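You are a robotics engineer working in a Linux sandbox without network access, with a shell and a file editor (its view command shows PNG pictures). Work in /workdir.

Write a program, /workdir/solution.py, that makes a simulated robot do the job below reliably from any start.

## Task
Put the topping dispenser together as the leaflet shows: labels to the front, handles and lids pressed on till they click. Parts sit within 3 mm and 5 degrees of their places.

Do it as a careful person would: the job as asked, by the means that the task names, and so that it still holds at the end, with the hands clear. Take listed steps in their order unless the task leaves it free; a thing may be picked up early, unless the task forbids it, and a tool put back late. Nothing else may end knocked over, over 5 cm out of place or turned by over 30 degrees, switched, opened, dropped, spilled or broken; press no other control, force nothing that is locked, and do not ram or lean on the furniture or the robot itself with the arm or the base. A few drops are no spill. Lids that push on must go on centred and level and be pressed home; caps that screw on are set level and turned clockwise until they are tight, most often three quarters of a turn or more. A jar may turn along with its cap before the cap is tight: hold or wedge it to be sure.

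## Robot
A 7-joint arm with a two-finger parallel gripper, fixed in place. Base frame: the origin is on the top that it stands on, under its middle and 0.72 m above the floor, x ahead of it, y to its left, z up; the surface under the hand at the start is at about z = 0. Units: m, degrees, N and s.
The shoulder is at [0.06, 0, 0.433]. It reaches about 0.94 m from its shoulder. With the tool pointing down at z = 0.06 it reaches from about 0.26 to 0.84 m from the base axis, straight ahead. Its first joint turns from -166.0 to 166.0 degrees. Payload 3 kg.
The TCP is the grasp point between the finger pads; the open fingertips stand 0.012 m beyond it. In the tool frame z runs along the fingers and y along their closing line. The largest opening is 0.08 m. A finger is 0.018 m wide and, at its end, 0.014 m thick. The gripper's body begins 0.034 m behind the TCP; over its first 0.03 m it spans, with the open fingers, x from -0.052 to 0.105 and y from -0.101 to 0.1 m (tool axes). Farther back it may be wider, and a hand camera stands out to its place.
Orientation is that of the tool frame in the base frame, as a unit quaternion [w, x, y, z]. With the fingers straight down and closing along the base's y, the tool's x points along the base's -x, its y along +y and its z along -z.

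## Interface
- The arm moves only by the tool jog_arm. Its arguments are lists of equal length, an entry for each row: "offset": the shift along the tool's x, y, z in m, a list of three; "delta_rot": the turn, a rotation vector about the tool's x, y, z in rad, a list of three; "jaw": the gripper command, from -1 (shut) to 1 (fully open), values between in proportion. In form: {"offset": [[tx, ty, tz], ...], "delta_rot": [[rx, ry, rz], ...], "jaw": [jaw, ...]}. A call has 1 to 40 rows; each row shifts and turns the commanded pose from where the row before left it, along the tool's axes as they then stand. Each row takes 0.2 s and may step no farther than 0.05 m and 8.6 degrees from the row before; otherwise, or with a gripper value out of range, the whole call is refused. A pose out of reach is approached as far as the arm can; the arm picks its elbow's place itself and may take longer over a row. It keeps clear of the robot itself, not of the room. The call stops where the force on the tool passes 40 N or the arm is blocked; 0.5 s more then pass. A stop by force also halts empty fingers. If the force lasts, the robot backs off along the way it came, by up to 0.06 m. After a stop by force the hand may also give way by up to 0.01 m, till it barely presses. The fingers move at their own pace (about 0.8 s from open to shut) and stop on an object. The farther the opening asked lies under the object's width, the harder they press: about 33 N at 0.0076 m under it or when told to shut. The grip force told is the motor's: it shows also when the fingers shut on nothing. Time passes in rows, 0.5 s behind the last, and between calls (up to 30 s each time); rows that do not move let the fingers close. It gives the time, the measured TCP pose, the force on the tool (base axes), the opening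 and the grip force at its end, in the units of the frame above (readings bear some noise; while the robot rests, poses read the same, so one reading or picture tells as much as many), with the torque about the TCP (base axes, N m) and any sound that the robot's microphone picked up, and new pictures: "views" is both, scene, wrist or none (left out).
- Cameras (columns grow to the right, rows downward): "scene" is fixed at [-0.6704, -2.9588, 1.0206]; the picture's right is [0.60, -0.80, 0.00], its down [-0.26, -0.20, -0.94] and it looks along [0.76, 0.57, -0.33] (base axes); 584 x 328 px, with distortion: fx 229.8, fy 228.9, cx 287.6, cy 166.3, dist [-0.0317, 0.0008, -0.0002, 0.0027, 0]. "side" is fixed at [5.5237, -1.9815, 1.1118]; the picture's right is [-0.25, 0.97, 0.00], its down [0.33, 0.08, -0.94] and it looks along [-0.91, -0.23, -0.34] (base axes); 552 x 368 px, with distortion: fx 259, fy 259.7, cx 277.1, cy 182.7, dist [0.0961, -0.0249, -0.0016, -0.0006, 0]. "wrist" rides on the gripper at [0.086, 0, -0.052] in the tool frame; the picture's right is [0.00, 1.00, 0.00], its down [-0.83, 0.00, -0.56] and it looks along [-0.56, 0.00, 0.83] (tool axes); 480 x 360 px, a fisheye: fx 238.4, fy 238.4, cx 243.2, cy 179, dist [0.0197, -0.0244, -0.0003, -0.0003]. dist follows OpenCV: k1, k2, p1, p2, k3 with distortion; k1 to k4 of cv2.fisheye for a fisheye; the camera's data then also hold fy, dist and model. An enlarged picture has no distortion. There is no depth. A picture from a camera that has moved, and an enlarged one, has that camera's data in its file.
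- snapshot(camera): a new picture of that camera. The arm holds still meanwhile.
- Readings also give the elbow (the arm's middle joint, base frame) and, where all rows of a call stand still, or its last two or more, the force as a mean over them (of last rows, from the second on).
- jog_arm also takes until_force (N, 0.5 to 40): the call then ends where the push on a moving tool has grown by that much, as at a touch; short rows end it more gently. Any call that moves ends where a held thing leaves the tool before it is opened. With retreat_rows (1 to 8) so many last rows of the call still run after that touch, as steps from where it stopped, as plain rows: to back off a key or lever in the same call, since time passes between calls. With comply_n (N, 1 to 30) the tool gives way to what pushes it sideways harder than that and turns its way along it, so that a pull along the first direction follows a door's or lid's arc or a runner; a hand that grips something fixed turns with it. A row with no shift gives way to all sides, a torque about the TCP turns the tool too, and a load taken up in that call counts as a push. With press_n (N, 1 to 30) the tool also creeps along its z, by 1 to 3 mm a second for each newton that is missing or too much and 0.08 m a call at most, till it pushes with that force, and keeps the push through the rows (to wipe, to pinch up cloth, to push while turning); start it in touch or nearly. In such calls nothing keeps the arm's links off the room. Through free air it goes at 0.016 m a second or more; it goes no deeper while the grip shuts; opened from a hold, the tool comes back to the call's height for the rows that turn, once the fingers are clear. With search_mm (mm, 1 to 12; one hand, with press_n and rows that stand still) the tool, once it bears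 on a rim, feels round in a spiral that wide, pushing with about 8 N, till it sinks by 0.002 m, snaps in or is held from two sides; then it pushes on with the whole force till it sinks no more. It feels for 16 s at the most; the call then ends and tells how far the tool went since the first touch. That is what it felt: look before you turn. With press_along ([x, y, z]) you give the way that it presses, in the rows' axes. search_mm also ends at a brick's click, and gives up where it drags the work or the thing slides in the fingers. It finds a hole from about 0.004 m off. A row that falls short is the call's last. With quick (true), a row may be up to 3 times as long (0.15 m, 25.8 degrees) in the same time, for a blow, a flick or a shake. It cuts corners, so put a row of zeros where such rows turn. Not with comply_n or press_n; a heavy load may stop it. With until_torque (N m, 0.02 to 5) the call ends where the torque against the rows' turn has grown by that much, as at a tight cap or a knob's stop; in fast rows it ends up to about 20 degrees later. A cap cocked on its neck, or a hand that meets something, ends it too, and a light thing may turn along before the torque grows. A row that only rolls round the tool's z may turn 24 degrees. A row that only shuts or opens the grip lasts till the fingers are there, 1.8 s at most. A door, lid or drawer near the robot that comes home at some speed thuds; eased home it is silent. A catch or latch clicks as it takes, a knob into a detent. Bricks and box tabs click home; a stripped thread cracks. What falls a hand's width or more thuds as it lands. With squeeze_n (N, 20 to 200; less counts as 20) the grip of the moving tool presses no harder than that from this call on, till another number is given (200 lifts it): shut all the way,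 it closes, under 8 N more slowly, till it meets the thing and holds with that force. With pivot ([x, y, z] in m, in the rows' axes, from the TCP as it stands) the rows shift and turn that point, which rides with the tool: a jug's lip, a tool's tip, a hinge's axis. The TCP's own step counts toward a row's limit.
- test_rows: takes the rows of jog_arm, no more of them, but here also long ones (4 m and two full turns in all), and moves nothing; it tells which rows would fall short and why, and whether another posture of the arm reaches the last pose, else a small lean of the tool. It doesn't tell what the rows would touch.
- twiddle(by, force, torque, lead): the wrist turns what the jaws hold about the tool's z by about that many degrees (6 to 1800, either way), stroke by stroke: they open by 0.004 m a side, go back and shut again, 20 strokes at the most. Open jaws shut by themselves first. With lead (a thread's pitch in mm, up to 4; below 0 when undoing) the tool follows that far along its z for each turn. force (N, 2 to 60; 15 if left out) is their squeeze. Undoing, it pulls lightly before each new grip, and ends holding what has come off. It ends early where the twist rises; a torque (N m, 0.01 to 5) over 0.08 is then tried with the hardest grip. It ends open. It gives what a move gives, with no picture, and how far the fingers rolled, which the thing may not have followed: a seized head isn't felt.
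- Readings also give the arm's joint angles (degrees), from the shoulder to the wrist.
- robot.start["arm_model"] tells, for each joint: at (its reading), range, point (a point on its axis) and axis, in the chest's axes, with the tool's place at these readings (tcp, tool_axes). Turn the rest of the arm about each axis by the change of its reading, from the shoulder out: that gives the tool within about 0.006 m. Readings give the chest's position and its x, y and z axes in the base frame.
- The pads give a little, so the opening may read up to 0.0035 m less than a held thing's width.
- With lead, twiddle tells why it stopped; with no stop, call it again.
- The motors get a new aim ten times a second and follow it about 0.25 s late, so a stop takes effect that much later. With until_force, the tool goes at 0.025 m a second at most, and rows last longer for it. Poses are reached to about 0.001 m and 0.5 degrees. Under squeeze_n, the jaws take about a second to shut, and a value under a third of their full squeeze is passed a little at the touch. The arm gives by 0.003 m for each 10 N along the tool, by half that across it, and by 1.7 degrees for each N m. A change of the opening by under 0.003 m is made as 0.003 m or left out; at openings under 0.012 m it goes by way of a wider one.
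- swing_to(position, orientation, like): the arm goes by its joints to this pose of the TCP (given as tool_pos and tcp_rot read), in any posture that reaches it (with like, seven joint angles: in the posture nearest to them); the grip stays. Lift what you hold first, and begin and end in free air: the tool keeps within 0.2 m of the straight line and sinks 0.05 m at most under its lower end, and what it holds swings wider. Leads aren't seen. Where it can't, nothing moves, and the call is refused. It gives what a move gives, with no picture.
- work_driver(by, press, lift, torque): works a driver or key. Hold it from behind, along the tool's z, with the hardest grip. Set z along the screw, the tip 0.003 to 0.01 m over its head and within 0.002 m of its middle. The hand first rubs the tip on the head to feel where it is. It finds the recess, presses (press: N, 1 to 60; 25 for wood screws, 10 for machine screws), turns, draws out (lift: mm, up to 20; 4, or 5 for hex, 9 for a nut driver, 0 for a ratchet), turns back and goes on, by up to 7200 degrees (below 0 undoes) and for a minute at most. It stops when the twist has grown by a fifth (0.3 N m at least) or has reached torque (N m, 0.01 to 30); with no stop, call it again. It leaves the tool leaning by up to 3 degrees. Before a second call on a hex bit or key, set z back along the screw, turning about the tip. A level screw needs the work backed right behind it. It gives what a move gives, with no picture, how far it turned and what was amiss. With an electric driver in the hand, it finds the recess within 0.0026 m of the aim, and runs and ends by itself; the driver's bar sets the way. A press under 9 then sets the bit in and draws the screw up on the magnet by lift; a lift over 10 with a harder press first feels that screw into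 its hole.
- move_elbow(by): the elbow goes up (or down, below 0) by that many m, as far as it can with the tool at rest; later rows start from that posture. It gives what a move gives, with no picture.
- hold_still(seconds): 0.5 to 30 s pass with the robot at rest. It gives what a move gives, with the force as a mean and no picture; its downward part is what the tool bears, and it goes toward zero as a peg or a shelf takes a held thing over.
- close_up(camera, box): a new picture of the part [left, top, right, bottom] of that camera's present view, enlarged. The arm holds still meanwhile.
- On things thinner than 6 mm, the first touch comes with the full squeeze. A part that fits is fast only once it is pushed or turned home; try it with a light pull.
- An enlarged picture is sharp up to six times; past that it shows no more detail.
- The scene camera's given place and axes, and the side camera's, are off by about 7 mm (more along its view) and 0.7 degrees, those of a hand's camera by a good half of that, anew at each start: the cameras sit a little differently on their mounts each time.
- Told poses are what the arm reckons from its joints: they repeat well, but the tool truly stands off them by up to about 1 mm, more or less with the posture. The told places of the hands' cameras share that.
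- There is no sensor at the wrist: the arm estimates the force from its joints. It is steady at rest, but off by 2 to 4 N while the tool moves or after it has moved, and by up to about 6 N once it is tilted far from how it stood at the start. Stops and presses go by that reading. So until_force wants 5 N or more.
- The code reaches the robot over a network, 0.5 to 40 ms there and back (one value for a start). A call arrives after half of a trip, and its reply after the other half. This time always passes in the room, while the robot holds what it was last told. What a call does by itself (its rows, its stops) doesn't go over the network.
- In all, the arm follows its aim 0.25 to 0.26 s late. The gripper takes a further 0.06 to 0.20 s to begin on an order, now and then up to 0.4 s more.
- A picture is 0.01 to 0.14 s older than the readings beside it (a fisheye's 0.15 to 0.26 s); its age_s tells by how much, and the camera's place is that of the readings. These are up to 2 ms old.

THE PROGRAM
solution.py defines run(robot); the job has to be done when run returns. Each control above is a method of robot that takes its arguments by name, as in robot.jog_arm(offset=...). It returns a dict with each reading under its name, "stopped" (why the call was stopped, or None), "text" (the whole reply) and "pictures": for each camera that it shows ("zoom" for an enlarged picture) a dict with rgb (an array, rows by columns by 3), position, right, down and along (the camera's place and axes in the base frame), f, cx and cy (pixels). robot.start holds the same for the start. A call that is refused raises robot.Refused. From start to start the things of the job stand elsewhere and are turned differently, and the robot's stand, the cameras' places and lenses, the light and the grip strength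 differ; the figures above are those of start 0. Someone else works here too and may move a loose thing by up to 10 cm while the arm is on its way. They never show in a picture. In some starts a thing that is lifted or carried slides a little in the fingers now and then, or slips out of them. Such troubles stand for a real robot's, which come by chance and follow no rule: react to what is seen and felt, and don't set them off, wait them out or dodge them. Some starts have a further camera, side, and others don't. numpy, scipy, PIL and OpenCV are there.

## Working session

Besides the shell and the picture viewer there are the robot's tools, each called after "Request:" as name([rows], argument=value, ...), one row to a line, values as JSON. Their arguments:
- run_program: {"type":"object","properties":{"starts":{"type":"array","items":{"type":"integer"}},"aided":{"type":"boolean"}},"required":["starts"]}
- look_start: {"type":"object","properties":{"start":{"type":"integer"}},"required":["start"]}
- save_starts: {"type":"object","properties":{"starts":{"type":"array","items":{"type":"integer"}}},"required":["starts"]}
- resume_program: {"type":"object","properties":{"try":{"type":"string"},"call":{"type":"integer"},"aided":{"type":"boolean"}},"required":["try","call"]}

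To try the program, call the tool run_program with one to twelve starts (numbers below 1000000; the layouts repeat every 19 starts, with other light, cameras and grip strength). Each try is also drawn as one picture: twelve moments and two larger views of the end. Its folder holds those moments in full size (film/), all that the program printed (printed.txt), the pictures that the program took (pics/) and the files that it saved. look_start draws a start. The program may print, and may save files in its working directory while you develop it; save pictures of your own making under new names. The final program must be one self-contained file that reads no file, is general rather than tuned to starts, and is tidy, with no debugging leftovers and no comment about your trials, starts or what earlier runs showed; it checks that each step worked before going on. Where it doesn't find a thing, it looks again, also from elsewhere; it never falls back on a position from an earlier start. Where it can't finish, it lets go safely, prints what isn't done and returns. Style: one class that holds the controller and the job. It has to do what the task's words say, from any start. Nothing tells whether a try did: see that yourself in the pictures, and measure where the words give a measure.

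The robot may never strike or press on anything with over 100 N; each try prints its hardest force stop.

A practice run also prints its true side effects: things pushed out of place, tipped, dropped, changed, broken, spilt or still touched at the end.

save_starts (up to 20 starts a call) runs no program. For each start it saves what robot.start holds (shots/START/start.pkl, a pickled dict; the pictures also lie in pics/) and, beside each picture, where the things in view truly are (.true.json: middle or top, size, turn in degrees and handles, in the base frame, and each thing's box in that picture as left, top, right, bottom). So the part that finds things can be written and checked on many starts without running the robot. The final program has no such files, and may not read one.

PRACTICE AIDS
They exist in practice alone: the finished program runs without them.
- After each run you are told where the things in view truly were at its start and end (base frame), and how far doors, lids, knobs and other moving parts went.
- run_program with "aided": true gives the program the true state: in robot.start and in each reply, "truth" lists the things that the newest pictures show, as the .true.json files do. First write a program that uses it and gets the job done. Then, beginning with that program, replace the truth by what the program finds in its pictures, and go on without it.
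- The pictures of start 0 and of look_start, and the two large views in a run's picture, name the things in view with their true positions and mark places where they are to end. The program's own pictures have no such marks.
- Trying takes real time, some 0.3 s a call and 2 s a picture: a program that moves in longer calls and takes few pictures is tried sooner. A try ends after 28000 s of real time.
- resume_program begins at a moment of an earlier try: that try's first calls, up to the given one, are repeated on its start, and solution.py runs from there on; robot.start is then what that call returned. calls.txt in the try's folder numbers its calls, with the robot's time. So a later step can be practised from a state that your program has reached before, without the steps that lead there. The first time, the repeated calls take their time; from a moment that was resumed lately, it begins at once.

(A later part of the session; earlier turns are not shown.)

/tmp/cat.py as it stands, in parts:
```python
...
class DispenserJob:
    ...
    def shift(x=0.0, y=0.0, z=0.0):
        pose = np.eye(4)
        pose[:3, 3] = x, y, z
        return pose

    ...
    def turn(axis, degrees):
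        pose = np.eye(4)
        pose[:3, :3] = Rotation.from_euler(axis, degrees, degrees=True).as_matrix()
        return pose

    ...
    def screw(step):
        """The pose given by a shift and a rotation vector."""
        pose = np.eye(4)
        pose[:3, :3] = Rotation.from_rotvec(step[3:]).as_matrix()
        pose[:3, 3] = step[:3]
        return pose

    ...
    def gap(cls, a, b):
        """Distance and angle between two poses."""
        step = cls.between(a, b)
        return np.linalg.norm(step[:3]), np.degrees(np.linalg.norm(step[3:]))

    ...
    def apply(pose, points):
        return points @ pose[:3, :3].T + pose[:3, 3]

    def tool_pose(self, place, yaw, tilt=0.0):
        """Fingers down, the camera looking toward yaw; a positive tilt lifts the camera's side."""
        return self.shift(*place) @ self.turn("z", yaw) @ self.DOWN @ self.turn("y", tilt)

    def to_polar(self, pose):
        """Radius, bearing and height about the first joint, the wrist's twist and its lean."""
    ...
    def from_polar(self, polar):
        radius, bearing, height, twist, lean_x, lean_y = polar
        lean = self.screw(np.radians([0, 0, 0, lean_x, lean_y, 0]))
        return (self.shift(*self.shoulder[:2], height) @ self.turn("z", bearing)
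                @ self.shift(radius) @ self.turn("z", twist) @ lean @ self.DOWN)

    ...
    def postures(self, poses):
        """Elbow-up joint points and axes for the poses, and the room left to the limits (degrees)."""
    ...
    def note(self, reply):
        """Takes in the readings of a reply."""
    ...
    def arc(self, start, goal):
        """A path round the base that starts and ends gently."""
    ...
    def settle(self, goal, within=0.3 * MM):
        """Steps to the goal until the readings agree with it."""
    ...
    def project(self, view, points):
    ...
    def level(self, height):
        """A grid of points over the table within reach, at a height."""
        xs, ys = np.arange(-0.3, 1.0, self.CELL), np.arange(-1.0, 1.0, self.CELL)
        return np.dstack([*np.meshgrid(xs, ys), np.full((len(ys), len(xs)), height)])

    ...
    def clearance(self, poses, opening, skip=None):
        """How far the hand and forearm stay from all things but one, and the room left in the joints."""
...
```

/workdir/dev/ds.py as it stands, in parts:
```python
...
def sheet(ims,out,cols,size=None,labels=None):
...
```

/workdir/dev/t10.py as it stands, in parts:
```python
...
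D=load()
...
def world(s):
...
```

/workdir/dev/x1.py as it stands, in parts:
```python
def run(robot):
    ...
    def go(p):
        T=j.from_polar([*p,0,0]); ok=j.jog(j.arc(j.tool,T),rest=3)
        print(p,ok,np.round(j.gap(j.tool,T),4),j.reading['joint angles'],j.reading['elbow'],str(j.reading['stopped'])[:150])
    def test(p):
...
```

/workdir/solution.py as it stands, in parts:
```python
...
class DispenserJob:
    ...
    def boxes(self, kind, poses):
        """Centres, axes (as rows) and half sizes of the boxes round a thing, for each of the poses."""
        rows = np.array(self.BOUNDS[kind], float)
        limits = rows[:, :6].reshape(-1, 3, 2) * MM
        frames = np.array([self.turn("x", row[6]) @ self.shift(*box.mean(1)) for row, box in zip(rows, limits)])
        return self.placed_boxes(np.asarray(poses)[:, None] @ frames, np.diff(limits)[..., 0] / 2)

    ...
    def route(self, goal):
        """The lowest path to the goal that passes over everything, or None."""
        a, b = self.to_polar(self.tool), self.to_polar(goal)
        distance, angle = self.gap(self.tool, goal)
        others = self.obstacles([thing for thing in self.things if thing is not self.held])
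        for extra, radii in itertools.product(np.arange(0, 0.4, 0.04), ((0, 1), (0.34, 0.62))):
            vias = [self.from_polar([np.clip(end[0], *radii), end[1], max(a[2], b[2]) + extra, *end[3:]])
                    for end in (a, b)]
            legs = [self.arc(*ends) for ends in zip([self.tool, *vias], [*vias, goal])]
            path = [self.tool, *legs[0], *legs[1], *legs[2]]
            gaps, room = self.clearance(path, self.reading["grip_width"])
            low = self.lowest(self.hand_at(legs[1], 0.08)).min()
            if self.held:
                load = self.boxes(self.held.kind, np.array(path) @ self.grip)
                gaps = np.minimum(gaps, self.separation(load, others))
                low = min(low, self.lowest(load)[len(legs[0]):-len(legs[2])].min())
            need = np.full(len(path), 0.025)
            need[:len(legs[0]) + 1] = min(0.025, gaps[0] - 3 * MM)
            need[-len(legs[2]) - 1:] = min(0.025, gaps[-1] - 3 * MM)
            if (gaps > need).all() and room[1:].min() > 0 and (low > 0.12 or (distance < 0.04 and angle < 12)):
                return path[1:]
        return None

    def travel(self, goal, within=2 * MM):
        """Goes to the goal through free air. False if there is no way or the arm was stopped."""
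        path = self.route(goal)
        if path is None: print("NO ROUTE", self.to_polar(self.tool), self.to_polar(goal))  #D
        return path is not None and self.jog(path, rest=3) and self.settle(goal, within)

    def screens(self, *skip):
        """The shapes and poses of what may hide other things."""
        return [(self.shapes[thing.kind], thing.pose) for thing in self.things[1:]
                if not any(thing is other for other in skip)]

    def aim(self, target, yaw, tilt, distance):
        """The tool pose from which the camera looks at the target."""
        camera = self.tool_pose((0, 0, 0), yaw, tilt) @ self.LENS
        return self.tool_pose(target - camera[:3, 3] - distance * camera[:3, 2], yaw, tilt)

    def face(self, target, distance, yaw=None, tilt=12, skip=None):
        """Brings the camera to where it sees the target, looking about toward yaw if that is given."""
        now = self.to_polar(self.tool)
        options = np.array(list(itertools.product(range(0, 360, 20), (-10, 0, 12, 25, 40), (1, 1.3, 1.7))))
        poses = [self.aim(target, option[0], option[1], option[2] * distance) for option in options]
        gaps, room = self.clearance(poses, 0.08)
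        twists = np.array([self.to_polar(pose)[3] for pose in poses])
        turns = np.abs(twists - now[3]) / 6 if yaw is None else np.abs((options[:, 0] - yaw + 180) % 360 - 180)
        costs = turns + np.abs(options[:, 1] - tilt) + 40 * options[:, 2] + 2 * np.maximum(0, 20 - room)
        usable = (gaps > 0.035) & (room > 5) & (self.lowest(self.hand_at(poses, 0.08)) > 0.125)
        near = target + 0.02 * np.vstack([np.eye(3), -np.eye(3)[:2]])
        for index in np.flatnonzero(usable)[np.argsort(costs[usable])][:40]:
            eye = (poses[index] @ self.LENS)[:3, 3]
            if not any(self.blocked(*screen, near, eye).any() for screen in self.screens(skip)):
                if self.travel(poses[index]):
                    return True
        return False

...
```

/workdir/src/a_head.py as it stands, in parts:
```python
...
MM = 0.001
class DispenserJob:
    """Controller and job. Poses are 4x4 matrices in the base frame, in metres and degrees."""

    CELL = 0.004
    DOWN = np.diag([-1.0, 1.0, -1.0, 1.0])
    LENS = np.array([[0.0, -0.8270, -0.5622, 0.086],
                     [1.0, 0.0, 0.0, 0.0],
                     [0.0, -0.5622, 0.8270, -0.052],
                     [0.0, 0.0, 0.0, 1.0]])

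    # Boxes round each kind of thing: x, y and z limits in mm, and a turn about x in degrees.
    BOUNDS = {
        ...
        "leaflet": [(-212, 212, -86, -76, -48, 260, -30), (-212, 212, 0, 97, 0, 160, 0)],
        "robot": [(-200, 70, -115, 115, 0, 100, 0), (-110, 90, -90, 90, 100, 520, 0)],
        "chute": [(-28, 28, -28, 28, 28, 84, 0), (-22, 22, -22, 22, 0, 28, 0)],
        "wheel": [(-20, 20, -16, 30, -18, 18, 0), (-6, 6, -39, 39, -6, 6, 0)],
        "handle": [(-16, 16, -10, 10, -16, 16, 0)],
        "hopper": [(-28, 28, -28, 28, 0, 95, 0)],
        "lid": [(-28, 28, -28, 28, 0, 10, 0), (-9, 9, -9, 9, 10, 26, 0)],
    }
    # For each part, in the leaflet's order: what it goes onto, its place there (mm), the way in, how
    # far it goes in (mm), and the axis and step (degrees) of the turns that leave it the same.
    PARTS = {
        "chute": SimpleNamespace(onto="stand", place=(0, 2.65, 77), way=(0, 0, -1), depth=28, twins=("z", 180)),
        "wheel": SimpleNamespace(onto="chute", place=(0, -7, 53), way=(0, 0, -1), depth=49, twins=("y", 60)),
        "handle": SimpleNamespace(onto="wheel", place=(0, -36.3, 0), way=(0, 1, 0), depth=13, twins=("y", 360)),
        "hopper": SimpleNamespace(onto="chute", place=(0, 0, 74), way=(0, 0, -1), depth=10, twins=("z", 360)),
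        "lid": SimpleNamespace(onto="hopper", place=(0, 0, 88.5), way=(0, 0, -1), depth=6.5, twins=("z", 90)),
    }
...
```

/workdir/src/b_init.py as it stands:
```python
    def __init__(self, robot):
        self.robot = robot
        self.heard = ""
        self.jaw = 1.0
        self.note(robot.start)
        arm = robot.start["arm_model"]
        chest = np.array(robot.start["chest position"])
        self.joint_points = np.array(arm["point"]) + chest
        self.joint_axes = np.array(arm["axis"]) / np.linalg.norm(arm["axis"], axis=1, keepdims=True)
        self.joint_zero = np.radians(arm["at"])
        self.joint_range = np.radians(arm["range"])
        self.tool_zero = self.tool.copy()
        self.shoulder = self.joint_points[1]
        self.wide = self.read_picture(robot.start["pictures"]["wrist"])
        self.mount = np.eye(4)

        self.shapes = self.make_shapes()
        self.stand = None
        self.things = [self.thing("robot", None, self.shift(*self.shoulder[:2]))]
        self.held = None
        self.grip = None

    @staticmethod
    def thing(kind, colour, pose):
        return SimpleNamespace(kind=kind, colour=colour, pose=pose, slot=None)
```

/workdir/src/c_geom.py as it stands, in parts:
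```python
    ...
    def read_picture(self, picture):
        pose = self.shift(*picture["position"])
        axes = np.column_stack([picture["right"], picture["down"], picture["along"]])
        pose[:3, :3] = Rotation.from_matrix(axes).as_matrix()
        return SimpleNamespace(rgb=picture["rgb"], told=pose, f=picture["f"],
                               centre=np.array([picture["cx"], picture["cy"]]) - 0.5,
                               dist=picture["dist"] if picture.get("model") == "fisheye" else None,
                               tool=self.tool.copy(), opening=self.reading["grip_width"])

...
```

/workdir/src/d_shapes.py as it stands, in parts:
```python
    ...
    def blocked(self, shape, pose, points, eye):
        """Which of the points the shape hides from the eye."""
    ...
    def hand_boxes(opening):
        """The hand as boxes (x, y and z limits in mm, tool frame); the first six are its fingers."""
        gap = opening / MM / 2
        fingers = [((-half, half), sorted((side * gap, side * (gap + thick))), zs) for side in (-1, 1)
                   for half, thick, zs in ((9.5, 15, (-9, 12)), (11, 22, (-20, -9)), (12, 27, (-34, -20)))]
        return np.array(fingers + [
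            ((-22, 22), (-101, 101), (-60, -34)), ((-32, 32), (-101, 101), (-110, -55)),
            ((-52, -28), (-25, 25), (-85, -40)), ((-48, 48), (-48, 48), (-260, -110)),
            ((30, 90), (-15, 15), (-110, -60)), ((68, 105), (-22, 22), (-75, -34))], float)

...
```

```bash
cd /workdir; cat > dev/t12.py <<'EOF'
from t10 import *
for s in (0,1,6,7,18,2,16):
    j=world(s); j.joint_range[3,1]=np.radians(181)
    ch=[t for t in j.things if t.kind=='chute']
    for slot in (0,1): ch[slot].pose=j.stand.pose@j.shift(0.1*slot-0.05,0.00265,0.077)
    j.things=[t for t in j.things if t.kind not in('wheel','lid','hopper')]
    for slot in (0,1):
      for k in ('wheel','handle'):
        P=ch[slot].pose@j.shift(0,-.0433,.053); p=[t for t in j.things if t.kind=='handle'][-1]
        opts=list(itertools.product((0,1),(-30,-20,-10,0,10,20),(-45,-30,-15,0,15,30,45),(0,0.004) if k=='wheel' else (0,0.004),(0,) if k=='wheel' else (0,-0.004))) if (itertools:=__import__('itertools')) else 0
        T=np.array([P@j.turn('y',roll)@j.shift(0,dy+(0.002 if k=='handle' else 0),dz)@j.turn('x',t)@j.turn('z',90+180*side)@j.DOWN for side,t,roll,dz,dy in opts])
        G=[];R=[]
        for b in ([(0,0,0),(0,0,.06),(0,0,.09)] if k=='wheel' else [(0,0,0),P[:3,1]*-.028,P[:3,1]*-.028+[0,0,.06]]):
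            g,r=j.clearance(j.shift(*b)@T,0.018 if k=='wheel' else 0.042,p); G.append(g); R.append(r)
        G=np.min(G,0); R=np.min(R,0); c=np.where((G>0.002)&(R>3),np.maximum(0,1.5*(20-R))+[abs(o[1])/2+abs(o[2])/6+500*o[3]-300*o[4] for o in opts],np.inf)
        print(s,slot,k,j.to_polar(P@j.DOWN)[0].round(3),np.isfinite(c).sum(),*['%s g%.0f r%.0f'%(opts[i],G[i]*1000,R[i]) for i in np.argsort(c)[:3] if np.isfinite(c[i])])
EOF
cd dev; python3 t12.py
```

```text
0 0 wheel 0.365 18 (1, 0, 0, 0, 0) g3 r37 (1, 0, 0, 0.004, 0) g3 r37 (0, 0, 0, 0, 0) g3 r18
0 0 handle 0.365 14 (1, 0, 0, 0, -0.004) g3 r37 (1, 0, 0, 0.004, -0.004) g5 r36 (1, 10, 0, 0, -0.004) g6 r38
0 1 wheel 0.265 8 (1, 20, -15, 0, 0) g2 r22 (1, 20, -15, 0.004, 0) g2 r23 (1, 20, -30, 0, 0) g2 r41
0 1 handle 0.265 6 (1, 20, -15, 0, -0.004) g4 r25 (1, 20, -15, 0.004, -0.004) g4 r25 (1, 20, 0, 0, -0.004) g4 r12
1 0 wheel 0.338 20 (1, 0, 0, 0, 0) g3 r27 (1, 0, 0, 0.004, 0) g3 r27 (1, 10, 0, 0, 0) g4 r31
1 0 handle 0.338 14 (1, 0, 0, 0, -0.004) g3 r30 (1, 0, 0, 0.004, -0.004) g5 r30 (1, 10, 0, 0, -0.004) g6 r35
1 1 wheel 0.239 4 (1, 20, -15, 0, 0) g2 r19 (1, 20, -15, 0.004, 0) g2 r20 (1, 20, -30, 0, 0) g2 r38
1 1 handle 0.239 6 (1, 20, -15, 0, -0.004) g4 r24 (1, 20, -15, 0.004, -0.004) g4 r25 (1, 20, 0, 0, -0.004) g4 r11
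6 0 wheel 0.329 17 (0, 0, 0, 0, 0) g3 r24 (1, 0, 0, 0, 0) g3 r24 (1, 0, 0, 0.004, 0) g3 r24
6 0 handle 0.329 12 (1, 0, 0, 0, -0.004) g3 r19 (0, 0, 0, 0, -0.004) g3 r19 (1, 0, 0, 0.004, -0.004) g5 r19
6 1 wheel 0.254 3 (1, 20, -30, 0, 0) g2 r18 (1, 20, -30, 0.004, 0) g2 r19 (0, 20, -30, 0.004, 0) g2 r3
6 1 handle 0.254 1 (1, 20, -15, 0, -0.004) g4 r3
7 0 wheel 0.361 20 (0, 0, 0, 0, 0) g3 r23 (1, 0, 0, 0, 0) g3 r35 (1, 0, 0, 0.004, 0) g3 r35
7 0 handle 0.361 16 (1, 0, 0, 0, -0.004) g3 r34 (0, 0, 0, 0, -0.004) g3 r21 (0, 0, 0, 0.004, -0.004) g5 r21
7 1 wheel 0.267 6 (1, 20, -30, 0, 0) g2 r36 (1, 20, -15, 0, 0) g2 r18 (1, 20, -30, 0.004, 0) g2 r36
7 1 handle 0.267 4 (1, 20, -15, 0, -0.004) g4 r19 (1, 20, -15, 0.004, -0.004) g4 r19 (1, 20, 0, 0, -0.004) g4 r9
18 0 wheel 0.268 2 (0, 20, 30, 0, 0) g2 r6 (0, 20, 30, 0.004, 0) g2 r5
18 0 handle 0.268 0
18 1 wheel 0.29 9 (0, 0, 0, 0, 0) g3 r10 (0, 20, 30, 0, 0) g2 r21 (0, 0, 0, 0.004, 0) g3 r10
18 1 handle 0.29 3 (0, 20, 15, 0, -0.004) g4 r12 (0, 10, 15, 0.004, -0.004) g4 r9 (0, 20, 15, 0.004, -0.004) g4 r11
2 0 wheel 0.348 18 (0, 0, 0, 0, 0) g3 r31 (1, 0, 0, 0, 0) g3 r27 (1, 0, 0, 0.004, 0) g3 r27
2 0 handle 0.348 13 (1, 0, 0, 0, -0.004) g3 r22 (0, 0, 0, 0, -0.004) g3 r22 (1, 0, 0, 0.004, -0.004) g5 r22
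2 1 wheel 0.318 15 (0, 0, 0, 0, 0) g3 r20 (1, 0, 0, 0, 0) g3 r19 (0, 0, 0, 0.004, 0) g3 r20
2 1 handle 0.318 6 (0, 10, 15, 0.004, -0.004) g4 r20 (1, 20, -15, 0, -0.004) g4 r22 (0, 0, 0, 0, -0.004) g3 r11
16 0 wheel 0.394 19 (1, 0, 0, 0, 0) g3 r40 (1, 0, 0, 0.004, 0) g3 r41 (1, 10, 0, 0, 0) g4 r53
16 0 handle 0.394 15 (1, 0, 0, 0, -0.004) g3 r40 (1, 0, 0, 0.004, -0.004) g5 r41 (1, 10, 0, 0, -0.004) g6 r53
16 1 wheel 0.338 24 (1, 0, 0, 0, 0) g3 r27 (1, 0, 0, 0.004, 0) g3 r27 (1, 10, 0, 0, 0) g4 r39
16 1 handle 0.338 18 (1, 0, 0, 0, -0.004) g3 r34 (1, 0, 0, 0.004, -0.004) g5 r33 (1, 10, 0, 0, -0.004) g6 r44
```

```bash
cd /workdir; python3 - <<'EOF'
import re
def sub(f,a,b,n=1):
    s=open(f).read(); assert a in s,(f,a); open(f,'w').write(s.replace(a,b,n))
s=open('src/a_head.py').read()
i=s.index('    # For each part, in the leaflet')
s=s[:i]+'''    # The parts in the leaflet's order. onto, place (mm), way and depth (mm) tell what each goes onto,
    # where, from which side and how far in. twins gives the axis and the step (degrees) of the turns
    # that leave it the same, period the same for its outline. patch is the height and radius (mm) of
    # its patch of colour. rests lists which of its directions may point up on the table: the first
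    # as it is to be fitted.
    PARTS = {
        "chute": SimpleNamespace(
            colours=("black", "black"), onto="stand", place=(0, 2.65, 77), way=(0, 0, -1), depth=28,
            twins=("z", 180), period=90, patch=(48, 34), rests=[(0, 0, 1), (1, 0, 0), (0, 1, 0), (0, 0, -1)]),
        "wheel": SimpleNamespace(
            colours=("red", "red"), onto="chute", place=(0, -7, 53), way=(0, 0, -1), depth=49,
            twins=("y", 1), period=180, patch=(18, 24), rests=[(0, 0, 1)]),
        "handle": SimpleNamespace(
            colours=("white", "white"), onto="wheel", place=(0, -36.3, 0), way=(0, 1, 0), depth=13,
            twins=("y", 1), period=180, patch=(12, 17), rests=[(0, 0, 1), (0, -1, 0), (0, 1, 0)]),
        "hopper": SimpleNamespace(
            colours=("green", "orange"), onto="chute", place=(0, 0, 74), way=(0, 0, -1), depth=10,
            twins=("z", 360), period=90, patch=(50, 36), rests=[(0, 0, 1), (1, 0, 0), (0, 0, -1)]),
        "lid": SimpleNamespace(
            colours=("black", "black"), onto="hopper", place=(0, 0, 88.5), way=(0, 0, -1), depth=6.5,
            twins=("z", 90), period=90, patch=(10, 32), rests=[(0, 0, 1), (0, 0, -1), (0.62, 0, -0.78)]),
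    }

'''
open('src/a_head.py','w').write(s)
sub('src/b_init.py','''        self.joint_range = np.radians(arm["range"])
''','''        self.joint_range = np.radians(arm["range"])
        self.joint_range[3, 1] += np.radians(7)  # the arm gains this much by swinging its elbow out
''')
sub('src/b_init.py','''        self.grip = None
''','''        self.grip = None
        self.colours = self.PARTS["hopper"].colours
        self.table = None
''')
sub('src/b_init.py','''pose=pose, slot=None)
''','''pose=pose, slot=None, labelled=kind != "hopper")

''')
sub('src/d_shapes.py','((9.5, 15, (-9, 12)), (11, 22, (-20, -9)), (12, 27, (-34, -20)))','((9.5, 15, (-9, 12)), (10.5, 22, (-20, -9)), (11, 27, (-34, -20)))')
EOF
cat > src/g_plan.py <<'EOF'

    # -------------------------------------------------------------- clearance

    def boxes(self, kind, poses):
        """Centres, axes (as rows) and half sizes of the boxes round a thing, for each of the poses."""
        rows = np.array(self.BOUNDS[kind], float)
        limits = rows[:, :6].reshape(-1, 3, 2) * MM
        frames = np.array([self.turn("x", row[6]) @ self.shift(*box.mean(1)) for row, box in zip(rows, limits)])
        return self.placed_boxes(np.asarray(poses)[:, None] @ frames, np.diff(limits)[..., 0] / 2)

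    def hand_at(self, poses, opening, first=0):
        limits = self.hand_boxes(opening)[first:] * MM
        frames = np.array([self.shift(*box.mean(1)) for box in limits])
        return self.placed_boxes(np.asarray(poses)[:, None] @ frames, np.diff(limits)[..., 0] / 2)

    @staticmethod
    def placed_boxes(frames, halves):
        centres = frames[..., :3, 3]
        return centres, frames[..., :3, :3].swapaxes(-1, -2), np.broadcast_to(halves, centres.shape)

    @staticmethod
    def lowest(boxes):
        centres, axes, halves = boxes
        return (centres[..., 2] - (np.abs(axes[..., 2]) * halves).sum(-1)).min(1)

    def separation(self, boxes, thing):
        """For each row of boxes, at least how far it is from the thing."""
        centres, axes, halves = boxes
        others, other_axes, other_halves = (part[0] for part in self.boxes(thing.kind, [thing.pose]))
        offsets = others - centres[:, :, None]
        gaps = (np.linalg.norm(offsets, axis=3) - np.linalg.norm(halves, axis=2)[..., None]
                - np.linalg.norm(other_halves, axis=1))
        row, box, other = np.nonzero(gaps < 0.08)
        own, their = axes[row, box], other_axes[other]
        tests = np.concatenate([own, their, np.cross(own[:, :, None], their[:, None]).reshape(-1, 9, 3)], 1)
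        sizes = np.linalg.norm(tests, axis=2)
        spans = (np.abs(tests @ offsets[row, box, other, :, None])
                 - np.abs(tests @ own.swapaxes(1, 2)) @ halves[row, box, :, None]
                 - np.abs(tests @ their.swapaxes(1, 2)) @ other_halves[other, :, None])[..., 0]
        gaps[row, box, other] = np.where(sizes > 0.01, spans / np.maximum(sizes, 0.01), -1).max(1, initial=-1)
        return gaps.min((1, 2))

    def others(self, *skip):
        return [thing for thing in self.things if not any(thing is one for one in (self.held, *skip))]

    def clearance(self, poses, opening, things):
        """For each pose, how far the hand and forearm stay from each thing, and the room in the joints."""
        points, axes, room = self.postures(poses)
        wrist, across = points[:, 5], axes[:, 5]
        forearm = points[:, 3] - wrist
        forearm -= across * (forearm * across).sum(1, keepdims=True)
        forearm /= np.linalg.norm(forearm, axis=1, keepdims=True)
        frame = np.stack([across, forearm, np.cross(across, forearm)], 1)
        arm = (np.stack([wrist, wrist + 0.2 * forearm], 1), np.stack([frame, frame], 1),
               np.broadcast_to([[0.1, 0.05, 0.05], [0.08, 0.15, 0.06]], (len(wrist), 2, 3)))
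        hand = self.hand_at(poses, opening)
        both = [np.concatenate(pair, 1) for pair in zip(hand, arm)]
        return np.array([self.separation(hand if thing.kind == "robot" else both, thing) for thing in things]).T, room

    # ----------------------------------------------------------------- travel

    def route(self, goal):
        """The lowest path to the goal that passes over everything, or None."""
        a, b = self.to_polar(self.tool), self.to_polar(goal)
        distance, angle = self.gap(self.tool, goal)
        opening = max(self.reading["grip_width"], 0.04 * (self.jaw + 1))
        for extra, radii in itertools.product(np.arange(0, 0.4, 0.04), ((0, 1), (0.34, 0.62))):
            vias = [self.from_polar([np.clip(end[0], *radii), end[1], max(a[2], b[2]) + extra, *end[3:]])
                    for end in (a, b)]
            legs = [self.arc(*ends) for ends in zip([self.tool, *vias], [*vias, goal])]
            path = [self.tool, *legs[0], *legs[1], *legs[2]]
            gaps, room = self.clearance(path, opening, self.others())
            low = self.lowest(self.hand_at(legs[1], 0.08)).min()
            if self.held:
                load = self.boxes(self.held.kind, np.array(path) @ self.grip)
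                gaps = np.minimum(gaps, np.array([self.separation(load, thing) for thing in self.others()]).T)
                low = min(low, self.lowest(load)[len(legs[0]):-len(legs[2])].min())
            need = np.full(gaps.shape, 0.025)
            need[:len(legs[0]) + 1] = np.minimum(0.025, gaps[0] - 3 * MM)
            need[-len(legs[2]) - 1:] = np.minimum(0.025, gaps[-1] - 3 * MM)
            close = distance < 0.04 and angle < 12
            if (gaps > need).all() and room[len(legs[0]):].min() > 0 and (low > 0.11 or close):
                return path[1:]
        return None

    def travel(self, goal, within=2 * MM):
        """Goes to the goal through free air. False if there is no way."""
        path = self.route(goal)
        if path is None:
            self.log("NO ROUTE", self.to_polar(self.tool), self.to_polar(goal))  #D
            return False
        self.move(path, rest=3)
        if self.postures([goal])[0][0, 3, 2] - self.reading["elbow"][2] > 0.025 and self.to_polar(goal)[0] > 0.31:
            self.log("elbow", self.reading["joint angles"])  #D
            self.note(self.robot.move_elbow(by=0.3))
            self.log("elbow", self.reading["joint angles"], self.reading["stopped"])  #D
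        return self.settle(goal, within)

    def go(self, goal):
        if not self.travel(goal):
            raise RuntimeError("the arm can't get there")

    def screens(self, *skip):
        """The shapes and poses of what may hide other things."""
        held = [(self.shapes[self.held.kind], self.tool @ self.grip)] if self.held else []
        return [(self.shapes[thing.kind], thing.pose) for thing in self.others(*skip)[1:]] + (
            [] if any(self.held is one for one in skip) else held)

    def aim(self, target, yaw, tilt, distance):
        """The tool pose from which the camera looks at the target."""
        camera = self.tool_pose((0, 0, 0), yaw, tilt) @ self.LENS
        return self.tool_pose(target - camera[:3, 3] - distance * camera[:3, 2], yaw, tilt)

    def face(self, target, distance, yaw=None, tilt=12, skip=()):
        """Brings the camera to where it sees the target, looking about toward yaw if that is given."""
        now = self.to_polar(self.tool)
        options = np.array(list(itertools.product(range(0, 360, 20), (-10, 0, 12, 25, 40), (1, 1.3, 1.7))))
        poses = [self.aim(target, option[0], option[1], option[2] * distance) for option in options]
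        gaps, room = self.clearance(poses, 0.08, self.others())
        twists = np.array([self.to_polar(pose)[3] for pose in poses])
        turns = np.abs(twists - now[3]) / 6 if yaw is None else np.abs((options[:, 0] - yaw + 180) % 360 - 180)
        costs = turns + np.abs(options[:, 1] - tilt) + 40 * options[:, 2] + 3 * np.maximum(0, 25 - room)
        usable = (gaps.min(1) > 0.035) & (room > 14) & (self.lowest(self.hand_at(poses, 0.08)) > 0.125)
        near = target + 0.02 * np.vstack([np.eye(3), -np.eye(3)[:2]])
        for index in np.flatnonzero(usable)[np.argsort(costs[usable])][:60]:
            eye = (poses[index] @ self.LENS)[:3, 3]
            if not any(self.blocked(*screen, near, eye).any() for screen in self.screens(*skip)):
                if self.travel(poses[index], 5 * MM):
                    return True
        return False
EOF
cat > src/i_grasp.py <<'EOF'

    # --------------------------------------------------------------- planning

    def fitted(self, kind, slot):
        """The part of that kind in the slot, or None."""
        return next((thing for thing in self.things if thing.kind == kind and thing.slot == slot), None)

    def loose(self, kind=None):
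        return [thing for thing in self.things
                if thing.kind in self.PARTS and thing.slot is None and kind in (None, thing.kind)]

    def mate(self, kind, slot):
        return self.stand if kind == "chute" else self.fitted(self.PARTS[kind].onto, slot)

    def goal(self, kind, slot, like=None):
        """Where the part belongs; of its like turns, the one nearest to the given pose."""
        pose = self.mate(kind, slot).pose @ self.shift(*np.array(self.PARTS[kind].place) * MM)
        if kind == "chute":
            pose = pose @ self.shift(0.1 * slot - 0.05)
        if kind in ("wheel", "handle", "hopper"):
            front = self.stand.pose[:3, 1]
            if kind != "handle" and pose[:3, 1] @ front < 0:
                pose = self.mate(kind, slot).pose @ self.turn("z", 180) @ self.shift(*np.array(self.PARTS[kind].place) * MM)
        return pose if like is None else self.twin(kind, pose, like)

    def twin(self, kind, pose, like):
        axis, step = self.PARTS[kind].twins
        return max((pose @ self.turn(axis, angle) for angle in range(0, 360, step)),
                   key=lambda other: np.sum(other[:3, :3] * like[:3, :3]))

    def grasps(self, part, tilts, aside=False):
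        """Ways to take a part where it lies; with aside, also those that only serve to move it."""
        x, y, z = np.eye(3)
        ring = [self.turn("z" if part.kind == "lid" else "y", angle)[:3, 0] for angle in range(0, 180, 15)]
        holds = {
            "chute": [((0, 0, 70), (x, y), 56, 0)],
            "wheel": [((0, -36.5, 0.5), ring[::4], 8, 0), ((0, -38, 4), ring[:1], 8, 8)],
            "handle": [((0, -3, 0), ring, 32, 0), ((0, -7, 0), ring[:1], 32, 5), ((0, -7, 5), ring[:1], 32, 12)],
            "hopper": [((0, 0, 80), (x, y), 56, 0)],
            "lid": [((0, 0, 24), ring, 18, 0)],
        }[part.kind]
        if aside:
            holds += {"chute": [((0, 0, 22), (x, y), 44, 20)], "wheel": [((0, 7, 0), (x,), 40, 5), ((0, 40, 0), (x,), 8, 15)],
                      "handle": [], "hopper": [((0, 0, 22), (x, y), 56, 20)], "lid": [((0, 0, 8), (x, y), 56, 20)]}[part.kind]
        found = []
        for point, ways, width, cost in holds:
            for way, side, tilt in itertools.product(ways, (1, -1), tilts):
                way = side * part.pose[:3, :3] @ way
                if abs(way[2]) < 0.13:
                    lean = np.radians(abs(tilt))
                    tip = (12 * np.cos(lean) + 9 * np.sin(lean)) * MM
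                    place = self.apply(part.pose, np.array(point) * MM)
                    place[2] = max(place[2] + (tip - 12 * MM) * (part.kind == "lid"), tip + 2.5 * MM)
                    tool = self.tool_pose(place, np.degrees(np.arctan2(-way[0], way[1])), tilt)
                    found.append(SimpleNamespace(grip=np.linalg.solve(tool, part.pose), width=width * MM, tilt=tilt,
                                                 opening=min(80, width + 22) * MM, cost=cost + abs(tilt) / 2))
        body = self.hand_at([np.linalg.inv(grasp.grip) for grasp in found] + [np.eye(4)], 0, 6)
        clear = self.separation(body, self.thing(part.kind, None, np.eye(4))) > 2 * MM
        return [grasp for grasp, good in zip(found, clear) if good]

    def strain(self, part, tools, opening, backs=((0, 0, 0), (0, 0, 0.04), (0, 0, 0.08))):
        """How awkward each tool pose and the way to it are: infinite where they can't be, and BLOCKED
        more for each loose part that is in the way."""
        tools, things = np.array(tools), self.others(part)
        movable = np.array([thing.kind in self.PARTS and thing.slot is None for thing in things])
        gaps, room = np.ones((len(tools), len(things))), np.full(len(tools), 90.0)
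        gaps[:, 0] = self.lowest(self.hand_at(tools, 0, 6))
        for back in [*backs, None]:
            usable = (gaps[:, ~movable].min(1) > 2 * MM) & (room > 3)
            if back is not None and usable.any():
                nearer, less = self.clearance(self.shift(*back) @ tools[usable], opening, things)
                gaps[usable], room[usable] = np.minimum(gaps[usable], nearer), np.minimum(room[usable], less)
        blocks = movable & (gaps < 4 * MM)
        costs = 60 * np.exp(-np.where(blocks, 1, gaps).min(1).clip(0) / (6 * MM)) + 2 * np.maximum(0, 22 - room)
        return np.where(usable, costs + self.BLOCKED * blocks.sum(1), np.inf)

    def in_the_way(self, part, grasp):
        tool, things = part.pose @ np.linalg.inv(grasp.grip), [thing for thing in self.loose() if thing is not part]
        gaps = self.clearance([self.shift(z=up) @ tool for up in (0, 0.04, 0.08)], grasp.opening, things)[0]
        return [thing for thing, gap in zip(things, gaps.T) if gap.min() < 4 * MM]

    def best_grasps(self, part, grasps, count):
        """The easiest of the grasps, with the strain of the pick added to their cost."""
        for opening in {grasp.opening for grasp in grasps}:
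            group = [grasp for grasp in grasps if grasp.opening == opening]
            for grasp, cost in zip(group, self.strain(part, [part.pose @ np.linalg.inv(g.grip) for g in group], opening)):
                grasp.cost += cost
        return sorted((grasp for grasp in grasps if np.isfinite(grasp.cost)), key=lambda grasp: grasp.cost)[:count]

    def ready(self, part):
        """Whether the part lies on the table the same way up as it is to be fitted."""
        return abs(part.pose[2, 1]) < 0.3 if part.kind in ("wheel", "handle") else part.pose[2, 2] > 0.9

    def plan_fit(self, part, slot):
        """The best way to take the part from where it lies to its slot, or None."""
        spec, goal = self.PARTS[part.kind], self.goal(part.kind, slot)
        grasps = self.best_grasps(part, self.grasps(part, range(-30, 41, 10)), 100) if self.ready(part) else []
        if not grasps:
            return None
        axis, step = spec.twins
        angles = range(0, 360, step) if axis == "z" else (0, -15, 15, -30, 30)
        options = list(itertools.product(grasps, angles))
        tools = [goal @ self.turn(axis, angle) @ np.linalg.inv(grasp.grip) for grasp, angle in options]
        out = -goal[:3, :3] @ spec.way * (spec.depth + 15) * MM
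        costs = self.strain(part, tools, grasps[0].width + 0.01, [(0, 0, 0), out, (0, 0, 0.05), out + (0, 0, 0.04)])
        costs += [grasp.cost + abs(angle) / 3 * (axis == "y") for grasp, angle in options]
        best = costs.argmin()
        if np.isfinite(costs[best]):
            return SimpleNamespace(part=part, grasp=options[best][0], tool=tools[best], slot=slot, cost=costs[best])
        return None

    def free_spots(self, part, count=8):
        """The most open places among those between which the parts lay, and the room round them."""
        cells = self.level(0)[::4, ::4].reshape(-1, 3)
        reach = np.linalg.norm(cells[:, :2] - self.shoulder[:2], axis=1)
        inside = (cells[:, :2] @ self.table[:, :2].T + self.table[:, 2]).max(1) < 0
        cells = cells[inside & (reach > 0.24) & (reach < 0.66)]
        posts = self.placed_boxes(np.array([[self.shift(*cell[:2], 0.03)] for cell in cells]), [MM, MM, 0.03])
        room = np.min([self.separation(posts, thing) for thing in self.others(part)], 0)
        spots = []
        for index in np.argsort(-room):
            if room[index] > 0.05 and all(np.linalg.norm(cells[index] - spot) > 0.05 for spot, _ in spots):
                spots.append((cells[index], room[index]))
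        return spots[:count]

    def plan_move(self, part, slot=None, keep_clear=None):
        """The best way to set the part down elsewhere, turned toward the way up that it needs, or None.

        With slot, it is to be easy to fit from there; with keep_clear, out of the way of that plan.
        """
        if self.ready(part):
            pairs = [(grasp, grasp.tilt) for grasp in self.best_grasps(part, self.grasps(part, range(-20, 41, 10), True), 6)]
        else:
            quarter = 72 if part.kind == "handle" else 90
            pairs = [(grasp, grasp.tilt + way * quarter) for way in (-1, 1)
                     for grasp in self.best_grasps(part, self.grasps(part, [-way * tilt for tilt in (25, 36, 47, 58)], True), 24)]
            pairs = [pair for pair in pairs if self.righted(part, self.tool_pose((0, 0, 0), 0, pair[1]) @ pair[0].grip)
                     and self.lowest(self.hand_at([self.set_down(part, *pair, (0, 0), 0)], 0, 6))[0] > 2 * MM]
            pairs = sorted(pairs, key=lambda pair: pair[0].cost)[:4]
        options = [SimpleNamespace(part=part, grasp=grasp, tool=self.set_down(part, grasp, tilt, spot[:2], yaw), slot=None,
                                   cost=grasp.cost + 400 * max(0, 0.14 - room), heading=yaw)
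                   for (grasp, tilt), (spot, room), yaw in itertools.product(pairs, self.free_spots(part), range(0, 360, 30))]
        if not options:
            return None
        costs = self.strain(part, [option.tool for option in options], max(grasp.opening for grasp, _ in pairs))
        if keep_clear is not None:
            hand = self.hand_at([keep_clear.part.pose @ np.linalg.inv(keep_clear.grasp.grip)], 0.08)
            costs += [np.inf * (self.separation(hand, self.thing(part.kind, None, option.tool @ option.grasp.grip))[0] < 0.015)
                      if np.isfinite(cost) and self.separation(hand, self.thing(part.kind, None, option.tool @ option.grasp.grip))[0] < 0.015 else 0
                      for option, cost in zip(options, costs)]
        for option, cost in zip(options, costs):
            option.cost += cost if cost < self.BLOCKED else np.inf
        options = sorted((option for option in options if np.isfinite(option.cost)), key=lambda option: option.cost)
        if slot is None or not options:
            return options[0] if options else None
        home, tried = part.pose, []
        for option in options:
            part.pose = self.rested(part.kind, option.tool @ option.grasp.grip)
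            if len(tried) < 8 and all(self.gap(part.pose, pose)[1] > 40 or self.gap(part.pose, pose)[0] > 0.1 for _, pose in tried):
                then = self.plan_fit(part, slot) if self.ready(part) else option
                option.cost += then.cost if then else 10 * self.BLOCKED
                tried.append((option, part.pose))
                if then and then.cost < 70:
                    break
        part.pose = home
        return min((option for option, _ in tried), key=lambda option: option.cost)

    def righted(self, part, pose):
        """Whether the part, let go at the pose, is nearer to the way up that it needs."""
        pose = self.rested(part.kind, pose)
        return abs(pose[2, 1]) < 0.3 if part.kind == "handle" else pose[2, 2] > part.pose[2, 2] + 0.3

    def set_down(self, part, grasp, tilt, place, yaw):
        """The tool pose at which the held part touches the table at the place."""
        tool, shape = self.tool_pose((0, 0, 0), yaw, tilt), self.shapes[part.kind]
        middle, corners = (self.apply(tool @ grasp.grip, points) for points in (shape.middle, shape.corners))
        return self.shift(*(place - middle[:2]), -corners[:, 2].min()) @ tool

    def rested(self, kind, pose):
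        """The pose in which a part comes to lie on the table when it is let go at the pose."""
        ups = np.array(self.PARTS[kind].rests, float)
        if kind in ("wheel", "handle"):
            pose = max((pose @ self.turn("y", angle) for angle in range(0, 360, 60 if kind == "wheel" else 5)),
                       key=lambda other: other[2, 2])
        else:
            ups = np.vstack([self.apply(self.turn("z", angle), ups) for angle in range(0, 360, 90)])
        up = max(ups @ pose[:3, :3].T, key=lambda way: way[2])
        return self.lay(kind, self.upright(up) @ pose, self.apply(pose, self.shapes[kind].middle)[:2])

    def upright(self, up):
        """The least turn that makes the direction point up."""
        axis = np.cross(up, (0, 0, 1)) + (1e-9, 0, 0)
        return self.screw(np.r_[0, 0, 0, axis / np.linalg.norm(axis) * np.arctan2(np.hypot(*up[:2]), up[2])])

    def lay(self, kind, pose, place):
        """The pose shifted so that the part lies on the table with its middle over the place."""
        shape = self.shapes[kind]
        return self.shift(*(place - self.apply(pose, shape.middle)[:2]), -self.apply(pose, shape.corners)[:, 2].min()) @ pose

    def plan(self, kind, slot):
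        """The next move toward getting a part into the slot."""
        parts = [part for part in self.loose(kind) if kind != "hopper" or part.colour == self.colours[slot]]
        plans = [plan for plan in (self.plan_fit(part, slot) for part in parts) if plan]
        if min((plan.cost for plan in plans), default=np.inf) > 0.8 * self.BLOCKED:
            plans += [plan for plan in (self.plan_move(part, slot) for part in parts) if plan]
        plan = min(plans, key=lambda plan: plan.cost + 40 * (plan.slot is None), default=None)
        for _ in range(3):
            blockers = self.in_the_way(plan.part, plan.grasp) if plan else []
            if blockers:
                plan = self.plan_move(blockers[0], keep_clear=plan)
        if plan is None:
            raise RuntimeError("there is no way to take it and fit it")
        return plan
EOF
sed -i 's/^    CELL = 0.004$/    CELL = 0.004\n    BLOCKED = 150/' src/a_head.py
cat > dev/t13.py <<'EOF'
from t10 import *
from maps import drawmap
from scipy.spatial import ConvexHull
ims=[]
for s in ([int(a) for a in sys.argv[1:]] or D):
    j=world(s); out=[]; t0=time.time()
    j.table=ConvexHull([t.pose[:2,3] for t in j.things if t.kind!='leaflet']).equations
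    for k in j.PARTS:
        order=sorted((0,1),key=lambda sl:j.to_polar(j.stand.pose@j.shift(0.1*sl-0.05)@j.DOWN)[0])
        for slot in order:
            for n in range(6):
                try: p=j.plan(k,slot)
                except RuntimeError as e:
                    out.append('FAIL '+k); part=j.loose(k)[0]; part.pose=j.goal(k,slot); part.slot=slot; break
                if p.slot is None:
                    p.part.pose=j.rested(p.part.kind,p.tool@p.grasp.grip); out.append('mv-%s %d/%.0f'%(p.part.kind[:2],p.grasp.tilt,p.cost))
                else:
                    p.part.pose=p.tool@p.grasp.grip; p.part.slot=slot; out.append('%s %d/%.0f'%(k[:2].upper(),p.grasp.tilt,p.cost)); break
            else:
                out.append('LOOP '+k); part=j.loose(k)[0]; part.pose=j.goal(k,slot); part.slot=slot
    print(s,' | '.join(out),'%.0fs'%(time.time()-t0),flush=True)
EOF
cd dev; export OMP_NUM_THREADS=1 OPENBLAS_NUM_THREADS=1; (timeout 550 python3 t13.py 0 1 2 3 4 5 6 7 8 > /tmp/o1 2>&1 &  timeout 550 python3 t13.py 18 17 16 15 14 13 12 11 10 9 > /tmp/o2 2>&1; wait); cat /tmp/o1 /tmp/o2
```

```text
0 CH 20/11 | CH 0/2 | mv-ho 0/6 | WH 20/55 | WH 0/56 | mv-ha 47/109 | HA 20/36 | mv-ha 47/99 | HA 10/25 | HO 40/48 | HO 0/3 | LI 10/33 | LI 0/24 11s
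1 CH 20/43 | CH 0/7 | WH 20/65 | mv-ho 0/11 | WH 0/30 | mv-ha -25/105 | HA 20/36 | mv-ha -25/92 | HA 10/25 | HO 40/52 | HO 0/3 | LI 20/38 | LI -20/36 7s
2 CH 0/4 | CH 10/8 | WH 0/37 | mv-wh 0/59 | WH 0/32 | mv-ha 47/110 | HA -10/41 | mv-ha 47/98 | HA 0/29 | HO 30/18 | HO 0/8 | LI 0/24 | LI 0/24 7s
3 CH 0/0 | CH 0/16 | WH 10/48 | mv-ho 10/27 | WH 0/32 | mv-ha -25/90 | HA 10/25 | mv-ha -25/90 | HA 10/25 | HO 0/1 | HO 0/8 | LI 0/24 | LI 20/35 8s
4 CH 0/1 | CH 0/7 | WH 10/38 | mv-wh 20/110 | WH 0/64 | mv-ha 47/109 | HA 20/30 | mv-ho 10/16 | mv-ha -25/91 | HA 10/25 | HO 20/10 | HO 10/10 | LI 0/24 | LI 10/30 8s
5 CH 0/1 | CH 30/16 | WH 30/74 | mv-wh 0/98 | WH 0/59 | mv-ha -25/99 | HA 10/26 | mv-ha -25/93 | HA -10/25 | HO 10/6 | HO 10/6 | LI 0/29 | LI 10/29 7s
6 CH 10/8 | CH 20/25 | WH 20/70 | mv-wh -10/74 | WH 0/42 | mv-ha -25/133 | HA 20/70 | mv-ha -25/85 | HA 20/28 | FAIL hopper | FAIL hopper | LI 10/29 | LI 0/24 8s
7 CH 10/8 | CH 10/24 | WH 20/63 | mv-wh 20/82 | WH 0/30 | mv-ha -25/102 | HA 20/42 | mv-ha 47/94 | HA 0/32 | HO 10/8 | HO 0/8 | LI 10/29 | LI 0/24 7s
8 CH 0/1 | CH 10/6 | WH 10/81 | mv-wh 20/60 | WH 0/30 | mv-ha 47/93 | HA -10/30 | mv-ha 47/87 | HA -10/25 | HO 0/5 | HO 0/3 | LI 10/29 | LI 30/45 7s
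18 CH 10/7 | CH -10/7 | mv-wh 0/1515 | mv-wh 0/1515 | mv-wh 0/1515 | mv-wh 0/1515 | mv-wh 0/1515 | mv-wh 0/1515 | LOOP wheel | WH 0/68 | mv-ha -25/142 | HA 10/84 | mv-ha -25/112 | HA -10/54 | HO 10/5 | HO 30/19 | LI 10/29 | LI 0/24 33s
17 CH -30/18 | CH 0/22 | WH 0/32 | mv-ho 0/21 | WH 0/30 | mv-ha -25/93 | HA 10/25 | mv-ha 47/95 | HA 10/25 | HO 0/0 | HO 20/21 | LI 0/24 | LI 0/24 8s
16 CH 10/6 | CH 10/37 | WH 0/30 | WH 0/37 | mv-ha -25/97 | HA 10/25 | mv-ha -25/100 | HA 20/29 | HO 0/35 | HO 40/24 | LI 10/29 | LI 0/24 6s
15 CH 10/7 | CH -10/19 | WH 0/114 | mv-wh 0/77 | WH 0/49 | mv-ha 47/107 | HA 20/29 | mv-ha 47/101 | HA 10/26 | HO 0/0 | HO 0/1 | LI 0/24 | LI 10/29 7s
14 CH 20/13 | CH 10/33 | mv-wh 0/71 | WH 10/43 | mv-wh -10/84 | WH 0/44 | mv-ha 47/99 | HA -10/25 | mv-ho 0/12 | mv-ha -25/87 | HA 10/25 | HO 20/11 | HO 10/16 | LI 20/35 | LI 10/29 10s
13 CH 10/6 | CH 10/17 | WH 0/35 | WH 0/40 | mv-ha 47/105 | HA -10/32 | mv-ha 47/107 | HA -10/33 | HO -10/5 | HO 20/11 | LI 10/29 | LI 0/24 7s
12 CH 0/1 | CH 20/12 | WH 0/32 | WH 0/37 | mv-ha 47/101 | HA 10/25 | mv-ha 47/101 | HA 10/25 | HO 0/0 | HO 30/42 | LI 0/24 | LI 0/24 6s
11 CH 0/1 | CH 0/11 | WH 0/31 | mv-ho 10/22 | WH 0/30 | mv-ha -25/98 | HA 10/25 | mv-ha -25/98 | HA 10/25 | HO 0/0 | HO 30/35 | LI 0/24 | LI -10/31 7s
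10 CH 10/10 | CH 0/22 | WH 0/30 | WH 0/30 | mv-ha -25/91 | HA 10/25 | mv-ha 47/94 | HA -10/27 | HO 10/5 | HO 10/13 | LI 10/29 | LI 0/24 6s
9 CH 0/6 | CH 10/12 | WH 0/30 | WH 0/32 | mv-ha -25/87 | HA 10/25 | mv-ha 47/101 | HA 0/34 | HO 40/24 | HO 0/9 | LI 0/24 | LI 10/30 5s
```

```bash
cd /workdir/dev; cat > t14.py <<'EOF'
from t10 import *
def why(j,part,tools,opening,backs,labels):
    th=j.others(part)
    for T,l in zip(tools,labels):
        g,r=j.clearance([j.shift(*b)@T for b in backs],opening,th)
        print('  ',l,j.to_polar(T)[[0,1,3]],' | '.join('%s %.0f r%.0f'%(th[a.argmin()].kind,a.min()*1000,b) for a,b in zip(g,r)))
if __name__=='__main__':
    j=world(6)
    for t,sl in zip(j.loose('chute'),(0,1)): t.pose=j.goal('chute',sl); t.slot=sl
    p=[t for t in j.things if t.colour=='orange'][0]
    gs=j.grasps(p,(-40,-20,20,30,40,50))
    why(j,p,[p.pose@np.linalg.inv(g.grip) for g in gs],0.078,[(0,0,0),(0,0,.04),(0,0,.08)],[g.tilt for g in gs])
    j=world(18)
    for t,sl in zip(j.loose('chute'),(0,1)): t.pose=j.goal('chute',sl); t.slot=sl
    p=j.loose('wheel')[0]; gs=j.grasps(p,(-10,0,10)); G=j.goal('wheel',0)
    why(j,p,[G@np.linalg.inv(g.grip) for g in gs],0.018,[(0,0,0),(0,0,.064),(0,0,.104)],[(g.tilt,g.cost) for g in gs])
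EOF
python3 t14.py
```

```text
   -40 [  0.2  -32.94 197.94] chute -30 r13 | chute -11 r14 | stand 14 r13
   -20 [  0.2  -32.94 197.94] chute -2 r10 | stand 11 r12 | chute 35 r6
   20 [  0.2  -32.94 197.94] robot -57 r-1 | robot -57 r-1 | robot -57 r-1
   30 [  0.2  -32.94 197.94] robot -74 r-1 | robot -74 r-1 | robot -74 r-1
   40 [  0.2  -32.94 197.94] robot -82 r-1 | robot -82 r-1 | robot -82 r-1
   50 [  0.2  -32.94 197.94] robot -89 r-1 | robot -89 r-1 | robot -89 r-1
   -40 [  0.2  -32.94  17.94] robot -82 r-1 | robot -82 r-1 | robot -82 r-1
   -20 [  0.2  -32.94  17.94] robot -57 r-1 | robot -57 r-1 | robot -57 r-1
   20 [  0.2  -32.94  17.94] robot -10 r18 | robot -10 r12 | robot -10 r6
   30 [  0.2  -32.94  17.94] chute -19 r30 | chute 1 r24 | robot 3 r19
   40 [  0.2  -32.94  17.94] chute -30 r43 | chute -11 r37 | robot 18 r33
   50 [  0.2  -32.94  17.94] chute -35 r56 | chute -24 r51 | chute 10 r46
   -40 [  0.2  -32.94 -72.06] chute -28 r-1 | robot -21 r-1 | robot -21 r-1
   -20 [  0.2  -32.94 -72.06] robot -24 r-1 | robot -24 r-1 | robot -24 r-1
   20 [  0.2  -32.94 -72.06] robot -20 r32 | robot -20 r17 | robot -20 r2
   30 [  0.2  -32.94 -72.06] robot -11 r31 | robot -11 r19 | robot -11 r9
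   40 [  0.2  -32.94 -72.06] robot -4 r35 | robot -4 r26 | robot -4 r18
   50 [  0.2  -32.94 -72.06] robot -6 r42 | robot 2 r35 | robot 2 r28
   -40 [  0.2  -32.94 107.94] robot -4 r11 | robot -4 r14 | robot -4 r18
   -20 [  0.2  -32.94 107.94] robot -20 r3 | robot -20 r12 | robot -20 r2
   20 [  0.2  -32.94 107.94] robot -24 r29 | robot -24 r18 | robot -24 r3
   30 [  0.2  -32.94 107.94] robot -23 r28 | robot -23 r16 | robot -23 r2
   40 [  0.2  -32.94 107.94] chute -28 r29 | robot -21 r17 | robot -21 r5
   50 [  0.2  -32.94 107.94] chute -36 r33 | chute -21 r22 | robot -19 r11
   (-10, 5.0) [  0.27  54.45 182.55] chute -1 r14 | chute 20 r14 | chute 60 r14
   (0, 0.0) [  0.27  54.45 182.55] chute 3 r11 | chute 21 r4 | chute 61 r3
   (10, 5.0) [  0.27  54.45 182.55] chute 4 r4 | chute 24 r-1 | robot 51 r-1
   (-10, 5.0) [ 0.27 54.45  2.55] chute 4 r4 | chute 24 r-1 | robot 27 r-1
   (0, 0.0) [ 0.27 54.45  2.55] chute 3 r11 | chute 21 r3 | robot 38 r3
   (10, 5.0) [ 0.27 54.45  2.55] chute -1 r21 | chute 20 r16 | robot 46 r16
   (-10, 13.0) [  0.27  54.44 182.56] chute -0 r14 | chute 24 r14 | chute 64 r14
   (0, 8.0) [  0.27  54.44 182.56] chute 6 r10 | chute 25 r3 | chute 65 r2
   (10, 13.0) [  0.27  54.44 182.56] chute 6 r3 | chute 27 r-1 | robot 49 r-1
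   (-10, 13.0) [ 0.27 54.44  2.56] chute 6 r3 | robot 25 r-1 | robot 25 r-1
   (0, 8.0) [ 0.27 54.44  2.56] chute 6 r10 | chute 25 r3 | robot 37 r2
   (10, 13.0) [ 0.27 54.44  2.56] chute 1 r20 | chute 24 r15 | robot 44 r16
```

```bash
cd /workdir/dev; cat > /tmp/q.py <<'EOF'
import sys; sys.path.insert(0,'/workdir/dev')
from t10 import *
ims=[]
for s in (6,0,18):
    d=D[s]; j=world(s)
    for v in d['wide'][1:3]:
        im=cv2.resize((255*(v.rgb/255.)**0.7).astype('uint8'),None,fx=1.6,fy=1.6)
        for z in (0,0.1,0.24):
            a=np.linspace(0,2*np.pi,60); P=np.c_[0.06+0.08*np.cos(a),0.08*np.sin(a),z+0*a]
            cv2.polylines(im,[np.rint(j.project(v,P)*1.6).astype(np.int32)],True,(0,255,0),1)
        P=np.array([[.13,.115,0],[.13,-.115,0],[.13,-.115,.1],[.13,.115,.1]])
        cv2.polylines(im,[np.rint(j.project(v,P)*1.6).astype(np.int32)],True,(255,0,0),1)
        ims.append(im[:330])
sheet(ims,'/tmp/a.png',2)
EOF
python3 /tmp/q.py; ls /workdir/runs/015_start1/film
```

```text
00_0s.png
01_0s.png
02_7s.png
03_7s.png
04_14s.png
05_14s.png
06_21s.png
07_21s.png
08_26s.png
09_26s.png
10_29s.png
11_29s.png
```

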